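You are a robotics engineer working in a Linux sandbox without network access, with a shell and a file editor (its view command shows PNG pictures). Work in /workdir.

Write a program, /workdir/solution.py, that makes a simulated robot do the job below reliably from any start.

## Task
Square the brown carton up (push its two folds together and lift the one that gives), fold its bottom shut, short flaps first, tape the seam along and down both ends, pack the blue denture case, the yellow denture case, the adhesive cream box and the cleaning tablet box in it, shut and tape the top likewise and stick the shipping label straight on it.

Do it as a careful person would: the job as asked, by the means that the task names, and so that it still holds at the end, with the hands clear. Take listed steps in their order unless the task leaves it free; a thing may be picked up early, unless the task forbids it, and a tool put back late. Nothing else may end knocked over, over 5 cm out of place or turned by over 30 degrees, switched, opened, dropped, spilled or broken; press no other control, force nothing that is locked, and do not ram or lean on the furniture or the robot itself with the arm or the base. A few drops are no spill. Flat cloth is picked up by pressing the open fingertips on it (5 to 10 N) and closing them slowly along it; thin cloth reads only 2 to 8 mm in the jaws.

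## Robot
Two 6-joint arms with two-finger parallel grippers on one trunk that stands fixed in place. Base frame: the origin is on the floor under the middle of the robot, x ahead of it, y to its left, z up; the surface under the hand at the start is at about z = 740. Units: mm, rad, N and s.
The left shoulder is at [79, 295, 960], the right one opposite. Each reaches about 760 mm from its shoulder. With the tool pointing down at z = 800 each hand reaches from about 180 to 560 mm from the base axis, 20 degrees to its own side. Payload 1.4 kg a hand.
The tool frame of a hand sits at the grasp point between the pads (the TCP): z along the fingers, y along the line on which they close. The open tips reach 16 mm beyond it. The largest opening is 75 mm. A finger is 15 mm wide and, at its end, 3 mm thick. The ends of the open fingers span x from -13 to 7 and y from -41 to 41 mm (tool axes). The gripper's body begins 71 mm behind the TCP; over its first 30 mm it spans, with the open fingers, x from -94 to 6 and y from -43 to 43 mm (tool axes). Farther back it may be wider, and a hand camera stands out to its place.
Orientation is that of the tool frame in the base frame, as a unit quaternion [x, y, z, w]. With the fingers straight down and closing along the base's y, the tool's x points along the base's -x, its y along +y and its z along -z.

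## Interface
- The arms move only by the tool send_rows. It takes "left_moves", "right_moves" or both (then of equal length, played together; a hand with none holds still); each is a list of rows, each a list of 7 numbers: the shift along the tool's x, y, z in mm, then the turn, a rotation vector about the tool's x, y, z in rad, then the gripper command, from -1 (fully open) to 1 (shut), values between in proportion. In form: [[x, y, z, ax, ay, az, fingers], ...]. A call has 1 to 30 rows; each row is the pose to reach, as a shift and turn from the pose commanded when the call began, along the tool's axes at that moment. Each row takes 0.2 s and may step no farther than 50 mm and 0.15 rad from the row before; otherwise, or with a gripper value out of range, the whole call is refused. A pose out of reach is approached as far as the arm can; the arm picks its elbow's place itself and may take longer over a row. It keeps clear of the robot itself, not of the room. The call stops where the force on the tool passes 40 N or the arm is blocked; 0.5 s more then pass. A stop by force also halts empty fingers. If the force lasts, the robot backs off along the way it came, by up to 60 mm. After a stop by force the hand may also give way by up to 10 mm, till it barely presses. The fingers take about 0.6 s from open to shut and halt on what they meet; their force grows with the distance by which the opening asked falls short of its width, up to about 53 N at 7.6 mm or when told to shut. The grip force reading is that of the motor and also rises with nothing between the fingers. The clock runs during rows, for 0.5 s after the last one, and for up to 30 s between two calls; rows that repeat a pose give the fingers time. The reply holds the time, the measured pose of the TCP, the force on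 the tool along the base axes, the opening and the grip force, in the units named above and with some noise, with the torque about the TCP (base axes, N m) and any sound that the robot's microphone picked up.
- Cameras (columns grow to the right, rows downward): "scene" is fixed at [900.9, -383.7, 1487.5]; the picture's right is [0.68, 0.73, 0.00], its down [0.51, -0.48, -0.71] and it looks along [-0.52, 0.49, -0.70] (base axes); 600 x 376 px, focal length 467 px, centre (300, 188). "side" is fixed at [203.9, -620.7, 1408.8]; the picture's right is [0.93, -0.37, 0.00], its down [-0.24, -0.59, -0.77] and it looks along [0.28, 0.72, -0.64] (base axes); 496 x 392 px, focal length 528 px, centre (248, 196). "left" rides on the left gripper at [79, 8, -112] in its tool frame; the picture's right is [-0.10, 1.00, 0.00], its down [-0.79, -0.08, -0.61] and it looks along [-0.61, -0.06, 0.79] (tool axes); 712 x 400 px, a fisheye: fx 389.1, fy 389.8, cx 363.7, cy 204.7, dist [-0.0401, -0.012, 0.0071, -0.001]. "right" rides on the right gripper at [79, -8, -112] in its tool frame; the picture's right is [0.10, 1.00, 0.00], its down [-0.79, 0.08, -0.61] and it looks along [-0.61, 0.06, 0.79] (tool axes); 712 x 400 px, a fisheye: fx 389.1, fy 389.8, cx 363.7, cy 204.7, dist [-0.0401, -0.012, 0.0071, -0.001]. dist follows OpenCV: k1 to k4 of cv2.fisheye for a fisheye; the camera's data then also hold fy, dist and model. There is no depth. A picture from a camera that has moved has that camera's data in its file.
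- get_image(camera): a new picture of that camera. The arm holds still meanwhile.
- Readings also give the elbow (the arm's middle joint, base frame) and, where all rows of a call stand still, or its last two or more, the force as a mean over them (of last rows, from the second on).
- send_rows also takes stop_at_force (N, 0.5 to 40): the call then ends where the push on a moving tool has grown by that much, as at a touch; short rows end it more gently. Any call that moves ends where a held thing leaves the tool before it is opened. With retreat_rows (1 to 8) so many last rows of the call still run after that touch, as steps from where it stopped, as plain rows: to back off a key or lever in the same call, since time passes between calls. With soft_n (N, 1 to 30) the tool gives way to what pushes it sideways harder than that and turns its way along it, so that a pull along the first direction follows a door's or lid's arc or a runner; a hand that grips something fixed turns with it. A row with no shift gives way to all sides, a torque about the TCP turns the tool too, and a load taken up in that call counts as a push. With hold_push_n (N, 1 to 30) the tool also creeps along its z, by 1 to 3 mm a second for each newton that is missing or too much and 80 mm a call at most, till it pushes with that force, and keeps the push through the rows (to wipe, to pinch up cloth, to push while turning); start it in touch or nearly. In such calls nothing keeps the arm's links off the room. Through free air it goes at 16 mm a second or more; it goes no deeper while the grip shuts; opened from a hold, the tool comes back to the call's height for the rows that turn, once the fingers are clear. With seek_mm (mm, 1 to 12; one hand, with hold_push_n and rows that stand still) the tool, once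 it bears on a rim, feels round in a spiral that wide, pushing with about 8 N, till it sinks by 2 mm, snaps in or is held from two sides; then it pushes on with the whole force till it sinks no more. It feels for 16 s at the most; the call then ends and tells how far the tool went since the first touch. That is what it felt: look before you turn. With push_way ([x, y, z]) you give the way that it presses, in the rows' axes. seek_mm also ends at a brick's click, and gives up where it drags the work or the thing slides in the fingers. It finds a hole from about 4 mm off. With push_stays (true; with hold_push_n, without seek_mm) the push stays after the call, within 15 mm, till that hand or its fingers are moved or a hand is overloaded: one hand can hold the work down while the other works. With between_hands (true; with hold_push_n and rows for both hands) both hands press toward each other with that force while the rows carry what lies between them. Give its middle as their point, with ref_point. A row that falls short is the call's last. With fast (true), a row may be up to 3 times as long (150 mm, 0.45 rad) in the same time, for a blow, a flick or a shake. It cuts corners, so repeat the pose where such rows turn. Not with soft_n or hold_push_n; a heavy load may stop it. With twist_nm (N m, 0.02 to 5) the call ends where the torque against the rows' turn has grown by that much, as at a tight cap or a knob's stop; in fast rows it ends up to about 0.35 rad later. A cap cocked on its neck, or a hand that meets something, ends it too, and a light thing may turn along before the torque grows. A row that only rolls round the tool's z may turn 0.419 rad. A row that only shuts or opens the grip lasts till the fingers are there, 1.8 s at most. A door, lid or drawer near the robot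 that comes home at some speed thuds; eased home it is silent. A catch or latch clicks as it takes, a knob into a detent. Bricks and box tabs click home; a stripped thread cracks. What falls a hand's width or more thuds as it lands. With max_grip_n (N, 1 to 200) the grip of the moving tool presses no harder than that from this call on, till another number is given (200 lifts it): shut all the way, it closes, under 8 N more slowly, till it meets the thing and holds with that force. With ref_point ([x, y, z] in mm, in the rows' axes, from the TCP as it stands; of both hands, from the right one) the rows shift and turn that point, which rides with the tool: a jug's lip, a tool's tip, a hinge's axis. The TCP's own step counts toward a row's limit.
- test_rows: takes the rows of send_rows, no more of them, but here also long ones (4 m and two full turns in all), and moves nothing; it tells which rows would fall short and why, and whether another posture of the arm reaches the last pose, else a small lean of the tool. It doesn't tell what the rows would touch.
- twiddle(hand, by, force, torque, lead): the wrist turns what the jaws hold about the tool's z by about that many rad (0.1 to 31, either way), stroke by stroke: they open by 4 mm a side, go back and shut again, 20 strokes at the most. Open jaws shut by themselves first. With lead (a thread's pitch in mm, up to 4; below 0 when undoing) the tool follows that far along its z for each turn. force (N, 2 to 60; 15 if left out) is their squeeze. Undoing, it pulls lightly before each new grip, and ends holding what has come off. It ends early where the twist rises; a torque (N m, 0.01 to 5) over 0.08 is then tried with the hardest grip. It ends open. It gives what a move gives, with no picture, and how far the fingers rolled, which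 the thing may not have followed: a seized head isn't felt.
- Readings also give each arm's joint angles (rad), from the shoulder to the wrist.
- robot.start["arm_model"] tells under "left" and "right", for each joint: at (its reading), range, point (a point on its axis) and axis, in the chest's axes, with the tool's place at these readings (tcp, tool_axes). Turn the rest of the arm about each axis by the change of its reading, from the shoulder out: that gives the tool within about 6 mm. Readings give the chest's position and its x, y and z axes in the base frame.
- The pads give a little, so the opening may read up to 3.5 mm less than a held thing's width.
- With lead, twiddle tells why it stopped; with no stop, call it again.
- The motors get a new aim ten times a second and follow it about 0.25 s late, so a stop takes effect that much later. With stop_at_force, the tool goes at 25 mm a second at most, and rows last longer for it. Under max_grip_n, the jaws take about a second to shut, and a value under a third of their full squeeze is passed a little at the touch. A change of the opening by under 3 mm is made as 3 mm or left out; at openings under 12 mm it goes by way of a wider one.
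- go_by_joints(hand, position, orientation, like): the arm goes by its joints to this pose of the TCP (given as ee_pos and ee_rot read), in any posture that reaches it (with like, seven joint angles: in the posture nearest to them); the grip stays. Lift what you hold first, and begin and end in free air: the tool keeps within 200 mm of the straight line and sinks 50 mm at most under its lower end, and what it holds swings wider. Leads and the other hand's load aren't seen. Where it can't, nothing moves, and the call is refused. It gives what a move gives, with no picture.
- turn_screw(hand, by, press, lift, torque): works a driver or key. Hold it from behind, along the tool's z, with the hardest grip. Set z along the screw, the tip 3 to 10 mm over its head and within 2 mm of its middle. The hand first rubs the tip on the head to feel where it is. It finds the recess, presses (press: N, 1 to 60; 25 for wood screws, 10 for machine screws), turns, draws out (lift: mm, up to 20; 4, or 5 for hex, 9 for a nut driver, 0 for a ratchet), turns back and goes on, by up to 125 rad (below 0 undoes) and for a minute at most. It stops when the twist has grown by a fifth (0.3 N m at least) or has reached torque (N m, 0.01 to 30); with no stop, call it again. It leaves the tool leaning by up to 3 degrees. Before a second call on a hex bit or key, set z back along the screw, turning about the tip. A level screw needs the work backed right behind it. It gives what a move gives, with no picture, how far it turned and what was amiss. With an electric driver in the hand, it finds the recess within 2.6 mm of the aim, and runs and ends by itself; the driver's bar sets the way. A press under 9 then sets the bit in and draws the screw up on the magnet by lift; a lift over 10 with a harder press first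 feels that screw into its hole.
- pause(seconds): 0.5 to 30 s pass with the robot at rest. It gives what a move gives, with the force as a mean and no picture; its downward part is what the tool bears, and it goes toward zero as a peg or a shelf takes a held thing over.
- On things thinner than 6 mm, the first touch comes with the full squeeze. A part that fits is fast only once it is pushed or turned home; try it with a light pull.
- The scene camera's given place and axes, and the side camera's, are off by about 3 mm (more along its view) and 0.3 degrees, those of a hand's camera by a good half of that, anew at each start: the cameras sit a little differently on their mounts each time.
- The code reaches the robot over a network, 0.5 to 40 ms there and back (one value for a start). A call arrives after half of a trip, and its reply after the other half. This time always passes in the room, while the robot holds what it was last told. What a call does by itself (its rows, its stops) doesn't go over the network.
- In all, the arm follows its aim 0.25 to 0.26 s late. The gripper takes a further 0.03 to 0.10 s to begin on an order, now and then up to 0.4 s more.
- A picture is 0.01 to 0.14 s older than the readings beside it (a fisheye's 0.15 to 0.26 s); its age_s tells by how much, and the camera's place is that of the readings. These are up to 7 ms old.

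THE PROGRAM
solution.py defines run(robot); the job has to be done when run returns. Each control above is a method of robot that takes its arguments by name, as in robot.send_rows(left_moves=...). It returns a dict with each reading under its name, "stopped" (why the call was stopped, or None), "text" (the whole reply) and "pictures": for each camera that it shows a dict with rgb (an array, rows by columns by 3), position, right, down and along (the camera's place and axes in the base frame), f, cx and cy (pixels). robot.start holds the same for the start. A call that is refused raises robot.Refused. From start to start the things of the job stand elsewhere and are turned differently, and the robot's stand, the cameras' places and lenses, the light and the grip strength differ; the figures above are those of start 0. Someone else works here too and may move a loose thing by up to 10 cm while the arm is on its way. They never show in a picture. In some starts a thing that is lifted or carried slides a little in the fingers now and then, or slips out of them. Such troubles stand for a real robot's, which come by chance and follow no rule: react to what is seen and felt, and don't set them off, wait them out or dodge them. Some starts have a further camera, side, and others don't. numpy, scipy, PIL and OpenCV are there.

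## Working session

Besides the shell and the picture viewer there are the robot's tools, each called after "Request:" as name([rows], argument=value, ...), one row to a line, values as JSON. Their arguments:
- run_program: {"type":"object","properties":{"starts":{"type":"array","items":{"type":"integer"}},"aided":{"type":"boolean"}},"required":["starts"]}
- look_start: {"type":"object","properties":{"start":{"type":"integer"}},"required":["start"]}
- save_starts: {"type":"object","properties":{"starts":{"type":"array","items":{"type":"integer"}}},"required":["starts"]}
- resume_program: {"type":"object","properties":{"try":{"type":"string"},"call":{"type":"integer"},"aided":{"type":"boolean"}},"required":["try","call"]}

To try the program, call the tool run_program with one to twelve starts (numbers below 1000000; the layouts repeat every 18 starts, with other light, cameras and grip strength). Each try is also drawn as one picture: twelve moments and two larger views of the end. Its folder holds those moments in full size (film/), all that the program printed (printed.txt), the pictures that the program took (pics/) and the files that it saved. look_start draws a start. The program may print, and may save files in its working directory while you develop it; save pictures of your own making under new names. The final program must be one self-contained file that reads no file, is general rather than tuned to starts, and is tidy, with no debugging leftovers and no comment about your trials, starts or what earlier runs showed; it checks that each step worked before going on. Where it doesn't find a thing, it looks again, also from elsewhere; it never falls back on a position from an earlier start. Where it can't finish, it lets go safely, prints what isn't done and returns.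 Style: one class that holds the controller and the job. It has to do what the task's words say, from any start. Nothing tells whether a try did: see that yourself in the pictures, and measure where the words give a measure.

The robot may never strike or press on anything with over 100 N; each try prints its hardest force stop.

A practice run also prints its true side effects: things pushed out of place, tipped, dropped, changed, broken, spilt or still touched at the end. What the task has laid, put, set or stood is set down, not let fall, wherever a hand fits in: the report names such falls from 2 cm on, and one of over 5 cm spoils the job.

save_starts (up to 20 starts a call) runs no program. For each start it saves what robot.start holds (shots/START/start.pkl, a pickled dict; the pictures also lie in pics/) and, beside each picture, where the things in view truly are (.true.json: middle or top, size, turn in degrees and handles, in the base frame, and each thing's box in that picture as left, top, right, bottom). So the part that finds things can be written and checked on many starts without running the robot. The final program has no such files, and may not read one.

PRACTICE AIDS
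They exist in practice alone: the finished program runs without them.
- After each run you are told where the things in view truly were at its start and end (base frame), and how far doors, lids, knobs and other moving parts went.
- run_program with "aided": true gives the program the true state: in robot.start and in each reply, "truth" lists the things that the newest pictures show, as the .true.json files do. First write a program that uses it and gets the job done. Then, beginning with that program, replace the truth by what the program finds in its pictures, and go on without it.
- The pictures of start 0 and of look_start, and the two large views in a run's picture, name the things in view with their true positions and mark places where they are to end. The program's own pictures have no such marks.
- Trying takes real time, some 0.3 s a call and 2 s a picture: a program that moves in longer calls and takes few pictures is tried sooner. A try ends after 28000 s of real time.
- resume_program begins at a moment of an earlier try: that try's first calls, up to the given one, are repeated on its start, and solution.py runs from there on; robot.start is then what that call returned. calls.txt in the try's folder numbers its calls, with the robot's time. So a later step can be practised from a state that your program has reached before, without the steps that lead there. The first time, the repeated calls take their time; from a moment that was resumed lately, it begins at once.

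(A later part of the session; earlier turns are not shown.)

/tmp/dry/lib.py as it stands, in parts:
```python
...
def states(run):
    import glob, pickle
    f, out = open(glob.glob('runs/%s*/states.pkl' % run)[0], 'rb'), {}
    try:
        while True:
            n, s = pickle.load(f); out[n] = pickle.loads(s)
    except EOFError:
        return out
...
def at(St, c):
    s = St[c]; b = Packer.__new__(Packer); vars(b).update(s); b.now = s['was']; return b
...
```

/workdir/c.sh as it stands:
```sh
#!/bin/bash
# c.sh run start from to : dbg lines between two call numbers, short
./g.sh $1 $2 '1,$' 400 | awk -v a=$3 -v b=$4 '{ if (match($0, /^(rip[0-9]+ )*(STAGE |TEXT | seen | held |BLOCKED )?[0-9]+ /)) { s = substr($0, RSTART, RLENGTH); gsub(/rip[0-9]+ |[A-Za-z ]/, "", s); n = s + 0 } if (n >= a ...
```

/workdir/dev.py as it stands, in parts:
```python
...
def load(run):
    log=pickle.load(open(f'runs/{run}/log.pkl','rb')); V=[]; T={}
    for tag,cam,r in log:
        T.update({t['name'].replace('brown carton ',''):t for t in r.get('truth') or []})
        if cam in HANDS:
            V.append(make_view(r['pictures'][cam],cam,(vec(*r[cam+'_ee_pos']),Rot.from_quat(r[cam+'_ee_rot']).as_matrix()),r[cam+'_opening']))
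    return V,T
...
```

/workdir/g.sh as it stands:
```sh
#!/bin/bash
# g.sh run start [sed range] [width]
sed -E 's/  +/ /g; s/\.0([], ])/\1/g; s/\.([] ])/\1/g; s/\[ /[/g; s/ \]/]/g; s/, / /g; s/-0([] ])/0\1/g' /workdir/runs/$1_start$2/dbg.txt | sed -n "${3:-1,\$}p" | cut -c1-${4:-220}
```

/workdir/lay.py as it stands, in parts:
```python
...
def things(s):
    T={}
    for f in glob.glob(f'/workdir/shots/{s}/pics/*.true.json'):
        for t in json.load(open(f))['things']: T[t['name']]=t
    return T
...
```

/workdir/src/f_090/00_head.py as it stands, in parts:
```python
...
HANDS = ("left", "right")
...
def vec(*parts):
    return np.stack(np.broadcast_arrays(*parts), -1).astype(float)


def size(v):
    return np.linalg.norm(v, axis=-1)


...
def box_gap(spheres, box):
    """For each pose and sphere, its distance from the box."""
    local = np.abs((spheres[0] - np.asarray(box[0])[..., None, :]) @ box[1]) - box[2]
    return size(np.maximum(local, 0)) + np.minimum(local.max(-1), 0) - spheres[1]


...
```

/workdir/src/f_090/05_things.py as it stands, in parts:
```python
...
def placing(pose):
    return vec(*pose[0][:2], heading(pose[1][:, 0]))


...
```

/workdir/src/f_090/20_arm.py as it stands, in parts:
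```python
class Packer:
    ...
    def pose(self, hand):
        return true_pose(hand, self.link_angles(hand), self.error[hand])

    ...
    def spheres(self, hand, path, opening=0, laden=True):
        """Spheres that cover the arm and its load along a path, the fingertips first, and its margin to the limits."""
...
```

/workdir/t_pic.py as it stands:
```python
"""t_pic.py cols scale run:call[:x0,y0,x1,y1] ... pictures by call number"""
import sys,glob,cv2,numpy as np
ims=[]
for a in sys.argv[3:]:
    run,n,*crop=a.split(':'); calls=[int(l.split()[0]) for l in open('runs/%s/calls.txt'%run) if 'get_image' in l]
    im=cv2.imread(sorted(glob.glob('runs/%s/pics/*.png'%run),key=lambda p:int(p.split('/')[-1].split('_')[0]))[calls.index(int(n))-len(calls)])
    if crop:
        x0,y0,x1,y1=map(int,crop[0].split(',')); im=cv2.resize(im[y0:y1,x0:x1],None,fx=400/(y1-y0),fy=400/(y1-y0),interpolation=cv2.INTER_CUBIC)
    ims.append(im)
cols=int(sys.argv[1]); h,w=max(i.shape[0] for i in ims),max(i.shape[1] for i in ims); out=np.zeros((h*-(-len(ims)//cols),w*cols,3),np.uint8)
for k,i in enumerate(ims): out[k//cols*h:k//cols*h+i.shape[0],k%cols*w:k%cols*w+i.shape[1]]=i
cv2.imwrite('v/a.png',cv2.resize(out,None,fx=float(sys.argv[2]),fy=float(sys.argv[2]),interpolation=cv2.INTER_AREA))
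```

```bash
cd /workdir && ./c.sh 090 103 838 842 200;  ./c.sh 090 103 915 1056 200 | cut -c1-170; ./c.sh 090 103 1150 1165 200
```

```text
 seen 840 carton q90 [432 46 790] 23 err [2 0 1] [0 0 0] shear 0.5 -1 flaps [74 -12 76 -15] [-1 -1 -4 -1]
STAGE 840 1336s long flaps
station [433.3 49.5 23.2 1.9] 64.9
 [35 35 35 35]
long [73 -75 -26.7 1.4 22.2] 14.1
second [0 12.8 -18.4 0.6 2.6 -3.2] 14.1
 seen 917 carton q94 [429 55 789] 24 err [1 0 2] [0 0 0] shear 0.5 +0 flaps [90 90 90 86] [0 0 0 4]
STAGE 917 1422s take gun
 seen 920 gun q93 [1.9 -2.1 -0.5]
925 at gun btf=86 [329 -245 21] |l [-44 -16 -22] e [0 0 1] 0 F [0 0 0]
STAGE 930 1439s tape
 held 938 -5.4 q71 -13.5 q91 true x 6.4 roller 1.8
 seen 938 carton q89 [429 55 789] 24 err [-1 1 2] [0 0 0] shear 0.5 +2 flaps [90 90 90 86] [0 2 0 6]
940 tape btf=85 [1 -73 -1] |l [-135 -1 71] e [0 -1 1] 0 F [0 -2 -2]
943 tape btf=85 [1 -73 -1] |l [-123 0 12] e [-1 0 0] 0 F [0 -3 -4]
944 tape btf=85 [1 -73 -1] |l [-112 1 10] e [-1 1 -2] 0 F [0 -3 -3]
r 945 tape btf=85 [1 -73 -1] |l [-107 -1 13] e [3 -1 1] 1 F [4 -2 -2]
948 tape btf=85 [1 -73 -1] |l [-107 0 42] e [3 0 0] 1 F [4 -4 -4]
949 tape btf=85 [1 -73 -1] |l [-111 -1 43] e [0 -1 1] 0 F [0 -3 -3]
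950 tape btf=85 [1 -73 -1] |l [-118 0 47] e [0 0 -1] 0 F [0 -3 -3]
952 tape btf=85 [1 -73 -1] |l [-111 -1 73] e [1 -1 0] 0 F [0 -2 -3]
954 tape btf=85 [1 -73 -1] |l [-92 -2 74] e [-6 -2 1] 1 F [0 -2 -2]
955 tape btf=85 [1 -73 -1] |l [-79 -6 72] e [5 -6 8] 2 F [0 -2 -3]
r 956 tape [1 -73 -1] |l [-78 -4 68] e [6 -4 5] 1 F [0 -2 -8]
r r 961 tape [1 -73 -1] |l [-41 -2 68] e [-1 -2 5] 1 F [1 0 -10]
 held 969 -3.1 q62 0.2 q73 true x 9 roller 3.1
 seen 969 carton q85 [430 54 789] 24 err [-2 0 2] [0 0 -1] shear 0.5 +1 flaps [90 90 90 90] [0 -1 -12 1]
970 tape [3 -73 -1] |l [-136 -2 69] e [-1 -2 -1] 0 F [0 0 -1]
TEXT 971 heard: snap
973 tape [3 -73 -1] |l [-121 1 11] e [1 1 -1] 0 F [0 -3 -3]
974 tape [3 -73 -1] |l [-112 2 8] e [-1 2 -4] 0 F [0 -2 -2]
r 975 tape [3 -73 -1] |l [-105 -4 14] e [5 -4 2] 1 F [4 -1 -2]
r 978 tape [3 -73 -1] |l [-106 2 41] e [4 2 -1] 1 F [4 -2 -3]
979 tape [3 -73 -1] |l [-109 0 44] e [2 0 2] 0 F [0 -4 -4]
980 tape [3 -73 -1] |l [-118 -2 49] e [0 -2 1] 0 F [1 -3 -4]
982 tape [3 -73 -1] |l [-112 1 72] e [0 1 -1] 0 F [0 -2 -3]
984 tape [3 -73 -1] |l [-87 0 72] e [-1 0 -1] 0 F [0 -1 -2]
985 tape [3 -73 -1] |l [-81 -6 71] e [3 -6 7] 1 F [0 -1 -2]
r 986 tape [3 -73 -1] |l [-81 -6 70] e [3 -6 7] 2 F [0 -2 -8]
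r r r 991 tape [3 -73 -1] |l [-40 -2 70] e [0 -2 7] 1 F [1 -2 -10]
r r r r r r r r 1014 tape [3 -73 -1] |l [88 0 67] e [2 0 4] 1 F [0 -1 -8]
1015 tape [3 -73 -1] |l [85 2 70] e [-1 2 6] 1 F [-1 -1 -2]
 seen 1023 carton q86 [430 55 789] 24 err [2 0 2] [0 0 0] shear 0.5 +1 flaps [90 90 90 90] [0 -6 -12 1]
1024 tape [-1 -70 -1] |l [92 -3 70] e [-5 -3 -1] 1 F [-1 0 -2]
1026 tape [-1 -70 -1] |l [115 3 58] e [-6 3 -6] 1 F [-2 1 -2]
r 1027 tape [-1 -70 -1] |l [122 1 45] e [1 1 5] 2 F [-2 1 -4]
1028 tape [-1 -70 -1] |l [118 1 30] e [7 1 -8] 1 F [-1 0 -1]
MOVED 1029 carton leaflet [30 1 0] 8 [238 439]
MOVED 1029 waxed upper denture [14 -1 0] -13 [408 577]
MOVED 1029 yellow stone cast [28 0 0] -15 [414 571]
TEXT 1029 heard: rip snap stopped in row 2 (left hand): the held thing left the tool; the commanded pose is now the measured one
BLOCKED 1032 35.2
1032 tape [-7 -70 -1] |l [58 9 78] e [-52 9 40] 12 F [0 0 -2]
BLOCKED 1033 37.8
1033 tape [-7 -70 -1] |l [59 9 74] e [-51 9 45] 12 F [0 -1 -2]
BLOCKED 1034 34.4
1034 tape [-7 -70 -1] |l [57 11 66] e [-52 11 42] 12 F [0 0 -3]
TAPED r / rrr / Srr / rrrr / rrrrrrrr / rr S / 
 seen 1054 carton q94 [427 54 789] 22 err [1 -1 2] [0 0 0] shear 0.5 -1 flaps [90 90 90 90] [0 1 -11 0]
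STAGE 1054 1568s label
label [25.1 35 13.5 0.2] 12.7
 seen 1151 carton q86 [410 45 789] 22 err [0 -1 2] [0 0 0] shear 0.5 +1 flaps [90 90 90 90] [0 -1 0 -2]
 label at [-8.8 0.9 -0.2] q89
 label [-29.8 -0.2 -1] 0.1 {'size': [76 114 0] 'tilt': 0 'foot_top_z': [840 840]}
1153 done [-18 -74 -51] |r [-116 -92 154] e [-1 0 1] 1 F [0 0 0]
STAGE 1153 1664s return gun
 seen 1156 gun q42 [-362.1 395.9 22.5]
 seen 1163 gun q90
STAGE 1163 1676s TROUBLE the tape gun is out of reach
```

```bash
cd /workdir && sed -n 945,972p runs/090_start91/calls.txt | tr '\n' ';'; ls runs/090_start91/pics | tail -32 | head -24 | tr '\n' ' '; ls runs/090_start91/film | tr '\n' ' '; cat t_w.py; python3 t_w.py 090_start91 left 944 953 954 955 956 957 958 960;  python3 t_w.py 090_start103 left 1024 1026 1027 1028 1032 1034
```

```text
945 1434.6 s send_rows;946 1435.3 s send_rows;947 1436.0 s send_rows;948 1437.0 s send_rows;949 1438.0 s pause;950 1438.0 s get_image;951 1438.0 s get_image;952 1438.0 s get_image;953 1439.0 s send_rows;954 1439.7 s send_rows;955 1440.5 s send_rows;956 1441.2 s send_rows;957 1442.0 s send_rows;958 1442.9 s send_rows;959 1443.7 s send_rows;960 1444.4 s send_rows;961 1447.5 s send_rows;962 1450.2 s send_rows;963 1452.5 s get_image;964 1452.5 s get_image;965 1456.4 s send_rows;966 1459.8 s send_rows;967 1460.8 s pause;968 1460.8 s get_image;969 1460.8 s get_image;970 1460.8 s get_image;971 1460.8 s get_image;972 1461.7 s get_image;894_left.json 894_left.png 895_right.json 895_right.png 896_scene.json 896_scene.png 897_side.json 897_side.png 916_left.json 916_left.png 917_right.json 917_right.png 918_scene.json 918_scene.png 919_side.json 919_side.png 923_left.json 923_left.png 938_left.json 938_left.png 939_right.json 939_right.png 940_scene.json 940_scene.png 00_0s.png 01_121s.png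 02_313s.png 03_594s.png 04_786s.png 05_967s.png 06_1221s.png 07_1394s.png 08_1462s.png 09_1476s.png 10_1492s.png 11_1503s.png """t_w.py run hand calls...: nearest things to the arm"""
from t_dry import *
St=states(sys.argv[1]); h=sys.argv[2]
for c in map(int,sys.argv[3:]):
    b=at(St,c); o=b.now[h+'_opening']; print(c,'other %d'%sphere_gap(b.spheres(h,b.pose(h),o),b.standing(OTHER[h]))[0],end=' '); why(b,h,b.pose(h),o)
944 other 47 left carton 6.5 box 2 row 0 sph 58; margin 13.6 [ 1. 52. 50. 31. 18.  4.]; trunk 75.0 box 2 row 0 sph 64; table 106.5 ; lever 137.2 box 0 row 0 sph 64;
953 other 53 left margin 6.2 [ 1. 58. 38. 38. 18.  3.]; carton 8.5 box 4 row 0 sph 56; trunk 81.2 box 2 row 0 sph 64; table 108.6 ; lever 137.8 box 0 row 0 sph 64;
954 other 61 left margin 0.9 [-1. 67. 23. 47. 15.  3.]; carton 12.2 box 4 row 0 sph 56; trunk 90.9 box 2 row 0 sph 64; table 111.5 ; wall 132.4 box 0 row 0 sph 61;
955 other 56 left margin 0.6 [-1. 69. 21. 49. 13.  3.]; carton 11.6 box 0 row 0 sph 58; trunk 92.8 box 2 row 0 sph 64; table 110.6 ; wall 127.6 box 0 row 0 sph 61;
956 other 51 left margin 0.5 [-1. 71. 20. 48. 12.  5.]; carton 10.9 box 0 row 0 sph 58; trunk 94.3 box 2 row 0 sph 64; table 109.9 ; wall 126.0 box 0 row 0 sph 61;
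957 other 46 left margin 1.2 [-1. 71. 24. 44. 11.  9.]; carton 10.7 box 4 row 0 sph 56; trunk 94.1 box 2 row 0 sph 64; table 109.8 ; wall 126.1 box 0 row 0 sph 61;
958 other 27 left margin 1.2 [ 0. 72. 24. 48. 11.  8.]; carton 9.9 box 4 row 0 sph 56; trunk 94.7 box 2 row 0 sph 64; table 109.4 ; leaflet 133.2 box 0 row 0 sph 28;
960 other 23 left margin 3.0 [ 0. 68. 31. 45. 11.  7.]; carton 10.2 box 4 row 0 sph 56; trunk 91.3 box 2 row 0 sph 64; table 109.6 ; lever 137.2 box 0 row 0 sph 64;
1024 other 57 left carton -1.2 box 2 row 0 sph 57; margin 10.3 [ 1. 59. 46. 16. 18. 23.]; trunk 69.3 box 2 row 0 sph 64; table 108.0 ; label 119.7 box 0 row 0 sph 60;
1026 other 81 left margin 0.5 [-1. 74. 21. 28. 17. 24.]; carton 5.4 box 0 row 0 sph 58; trunk 84.2 box 2 row 0 sph 64; table 96.2 ; label 119.8 box 0 row 0 sph 60;
1027 other 91 left margin 0.5 [-1. 76. 21. 23. 17. 26.]; carton 10.0 box 0 row 0 sph 58; table 82.7 ; trunk 85.7 box 2 row 0 sph 64; leaflet 112.5 box 0 row 0 sph 28;
1028 other 91 left margin 1.1 [-1. 76. 25. 22. 18. 25.]; carton 5.5 box 0 row 0 sph 58; table 67.6 ; trunk 85.6 box 2 row 0 sph 64; leaflet 101.1 box 0 row 0 sph 28;
1032 other 29 left margin 3.5 [ 1. 71. 33. 24. 12. 31.]; carton 6.7 box 2 row 0 sph 57; trunk 81.3 box 2 row 0 sph 64; table 115.6 ; leaflet 121.9 box 0 row 0 sph 28;
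1034 other 31 left carton -4.7 box 2 row 0 sph 57; margin 9.8 [ 1. 64. 45. 17. 13. 27.]; trunk 74.1 box 2 row 0 sph 64; table 103.9 ; label 133.0 box 1 row 0 sph 60;
```

```bash
cd /workdir && grep -E " held [0-9]|drooped|swing" runs/090_start*/dbg.txt | sed 's/runs.090_start//; s/.dbg.txt//' | cut -c1-150; cat t_gs.py; python3 t_gs.py 090 | head -60
```

```text
100:  held 349 0.2 q58 0.8 q95 true x 1.6 roller 3.3
100:  held 839 0.2 q56 0.4 q95 true x -0.8 roller 2.5
102:  held 451 1.1 q58 0.5 q93 true x 2.8 roller 2.2
102:swing 7
102:  held 481 2.1 q58 0.2 q94 true x -0.3 roller 3.0
102:swing 5
102:swing 7
103:  held 350 1.6 q54 0.6 q95 true x -0.5 roller 1.1
103:  held 938 -5.4 q71 -13.5 q91 true x 6.4 roller 1.8
103:  held 969 -3.1 q62 0.2 q73 true x 9.0 roller 3.1
105:  held 350 2.3 q56 -9.9 q91 true x -2.8 roller 0.2
105:swing 12
105:  held 859 0.1 q58 0.1 q58 true x -0.5 roller 1.6
107:  held 350 2.1 q63 0.2 q86 true x -0.2 roller 1.3
107:  held 484 1.6 q62 0.5 q90 true x 0.3 roller 3.7
120:  held 354 1.2 q58 0.2 q94 true x -0.3 roller 2.9
120:swing 7
120:swing 3
120:  held 477 1.7 q59 1.3 q87 true x 0.2 roller 0.3
120:swing 5
120:swing 4
90:  held 345 -0.2 q61 1.2 q94 true x 1.1 roller 2.9
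90:  held 941 1.3 q59 0.5 q95 true x -2.5 roller 4.0
91:  held 350 1.2 q55 -0.2 q96 true x 0.6 roller 3.9
91:  held 896 2.5 q54 -20.5 q82 true x 0.5 roller 0.3
92:  held 351 2.0 q60 0.9 q93 true x 2.4 roller -3.5
92:  held 805 1.3 q58 0.8 q95 true x 1.3 roller -2.1
97:  held 411 -3.7 q64 0.1 q93 true x 0.8 roller 3.1
97:swing 2
97:swing 1
97:  held 940 1.2 q60 0.0 q95 true x -1.0 roller 5.8
97:swing 10
97:swing 10
99:  held 352 -1.4 q58 0.3 q92 true x 2.8 roller -1.9
99:swing 3
99:swing 1
99:  held 910 1.6 q61 0.2 q93 true x 2.3 roller -1.5
"""t_gs.py run a b: the gun's true seat (slide, pivot) for each call"""
from lib import *
def seat_err(b):
    T={t['name']:t for t in b.now.get('truth') or []}; t=T.get('red tape gun')
    if not t or b.held['left']!='gun': return None
    f=np.sign(b.seat['left'][1][0,0]); g=within(b.pose('left'),inverse(gun_grip(f))); e0,e1=((vec(*p)-g[0])@g[1] for p in (t['centre'],t['handles'][0]))
    return vec(e1[0],e1[2],deg(np.arctan2(e0[2]-e1[2],e0[0]-e1[0])),b.now['left_grip_force'],f)
if __name__=='__main__':
  import glob
  for d in sorted(glob.glob('runs/%s*'%sys.argv[1])):
    St=states(d[5:]); out=[]; last=None
    for c in sorted(St):
        if St[c]['held']['left']!='gun': last=None; continue
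        e=seat_err(at(St,c))
        if e is None: continue
        if last is None: out.append('\n   |%+d %dN z%d'%(e[4],e[3],e[1])); n=0
        n+=1
        if last is None or abs(e[2]-last[2])>2.5 or abs(e[0]-last[0])>4: out.append('%d(%d):%d,%d°'%(c,n,e[0],e[2])); last=e
    print(d[5:],''.join(o if o[0]=='\n' else ' '+o for o in out).replace('\n  ',''))
090_start100  |-1 54N z-7 153(1):-90,0° 157(5):-92,-2° |+1 55N z-1 338(1):-96,0° 343(6):-90,0° 422(85):-97,0° |+1 55N z0 828(1):-97,0° 834(7):-91,0° 900(73):-96,-1° |-1 54N z-6 1040(1):-91,0°
090_start102  |-1 56N z-6 251(1):-88,0° |+1 57N z0 440(1):-93,0° 445(6):-88,0° 555(116):-93,1° |-1 57N z-6 655(1):-89,0°
090_start103  |-1 54N z-7 152(1):-96,0° |+1 54N z0 339(1):-95,0° 343(5):-90,0° 424(86):-89,-4° |+1 54N z0 927(1):-94,0° 928(2):-101,-1° 931(5):-97,-1° 1029(103):-73,60° 1032(106):-95,59° 1034(108):-85,61° 1035(109):136,71° 1037(111):9,109° 1038(112):556,163° 1039(113):561,163° 1040(114):586,166° 1041(115):592,166° 1042(116):597,166° 1043(117):602,167°
090_start105  |-1 53N z-6 155(1):-88,0° |+1 53N z-1 339(1):-93,0° 343(5):-89,-10° |+1 52N z-1 848(1):-92,0° 914(67):-87,0° 933(86):-91,0° |-1 52N z-8 1058(1):-91,0°
090_start107  |-1 58N z-10 153(1):-94,0° |+1 57N z0 339(1):-93,0° 345(7):-88,0° 426(88):-94,0° |+1 58N z-1 473(1):-93,0° 494(22):-88,0° 557(85):-93,0°
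090_start120  |-1 56N z-7 157(1):-88,0° |+1 57N z-1 343(1):-90,0° 420(78):-85,-1° |+1 57N z1 466(1):-90,0° |-1 57N z-6 816(1):-87,0°
090_start90  |-1 53N z-9 152(1):-91,0° |+1 52N z0 334(1):-94,0° 354(21):-90,0° 418(85):-96,0° 419(86):-93,-2° |+1 52N z-1 930(1):-96,0° 935(6):-92,0° 1014(85):-97,0° |-1 52N z-6 1143(1):-91,0°
090_start91  |-1 57N z-5 157(1):-92,0° |+1 57N z0 339(1):-96,0° 344(6):-89,0° 423(85):-94,0° |+1 57N z0 885(1):-97,0° 888(4):-89,-24° 889(5):-89,-18° 891(7):-84,-18° 901(17):-80,-18° 954(70):-72,-19°
090_start92  |-1 59N z-5 155(1):-89,0° |+1 59N z0 340(1):-87,0° |+1 58N z0 794(1):-89,0° 821(28):-84,0° |-1 58N z-4 1005(1):-84,0°
090_start93  |-1 59N z-5 172(1):-93,0° |-1 60N z-6 304(1):-94,0° 306(3):-93,-2°
090_start97  |-1 56N z-5 154(1):-94,0° |+1 56N z0 400(1):-100,0° 404(5):-96,0° 485(86):-98,-3° |+1 56N z0 929(1):-97,0° 933(5):-93,0° |-1 57N z-4 1138(1):-94,0°
090_start99  |-1 51N z-6 155(1):-92,0° |+1 52N z0 341(1):-93,0° 345(5):-88,0° 426(86):-93,0° |+1 51N z0 899(1):-91,0° 904(6):-86,0° 988(90):-91,0° |-1 52N z-5 1112(1):-88,0°
```

```bash
cd /workdir && cat > t_n.py <<'E'
"""t_n.py run thing [limit]: calls at which an arm was near a thing"""
from t_dry import *
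St=states(sys.argv[1]); n=sys.argv[2]; lim=float((sys.argv[3:] or [12])[0]); last=None
for c in sorted(St):
    b=at(St,c)
    t=[t for t in b.now.get('truth') or [] if n in t['name']]
    if t and (last is None or size(vec(*t[0]['centre'])-last)>2): last=vec(*t[0]['centre']); print('\n',c,'TRUE',last,t[0]['yaw'],'prev seen',globals().get('seen'))
    if t: seen=c
    if not b.things.get(n): continue
    for h in HANDS:
        sp=b.spheres(h,b.pose(h),b.now[h+'_opening']); g=np.array([box_gap(sp,x) for x in b.things[n]])
        if g.min()<lim: print('%d%s:%d(s%d)'%(c,h[0],g.min(),np.unravel_index(g.argmin(),g.shape)[-1]),end=' ')
print(); print(placing(b.bench), placing(pickle.load(open('bench.pkl','rb'))[int(sys.argv[1].split('start')[1])%18]))
E
python3 t_n.py 090_start103 leaflet 25; python3 t_pic.py 3 0.7 090_start103:935 090_start103:936 090_start103:937 090_start103:1052 090_start103:1053 090_start103:1150
```

```text
 14 TRUE [802. 237. 873.] -88.0 prev seen None
152l:20(s56) 153l:20(s60) 
 1029 TRUE [832. 238. 873.] -80.0 prev seen 1028

[468.7 136.7   2. ] [465.8 142.2   1.7]
```

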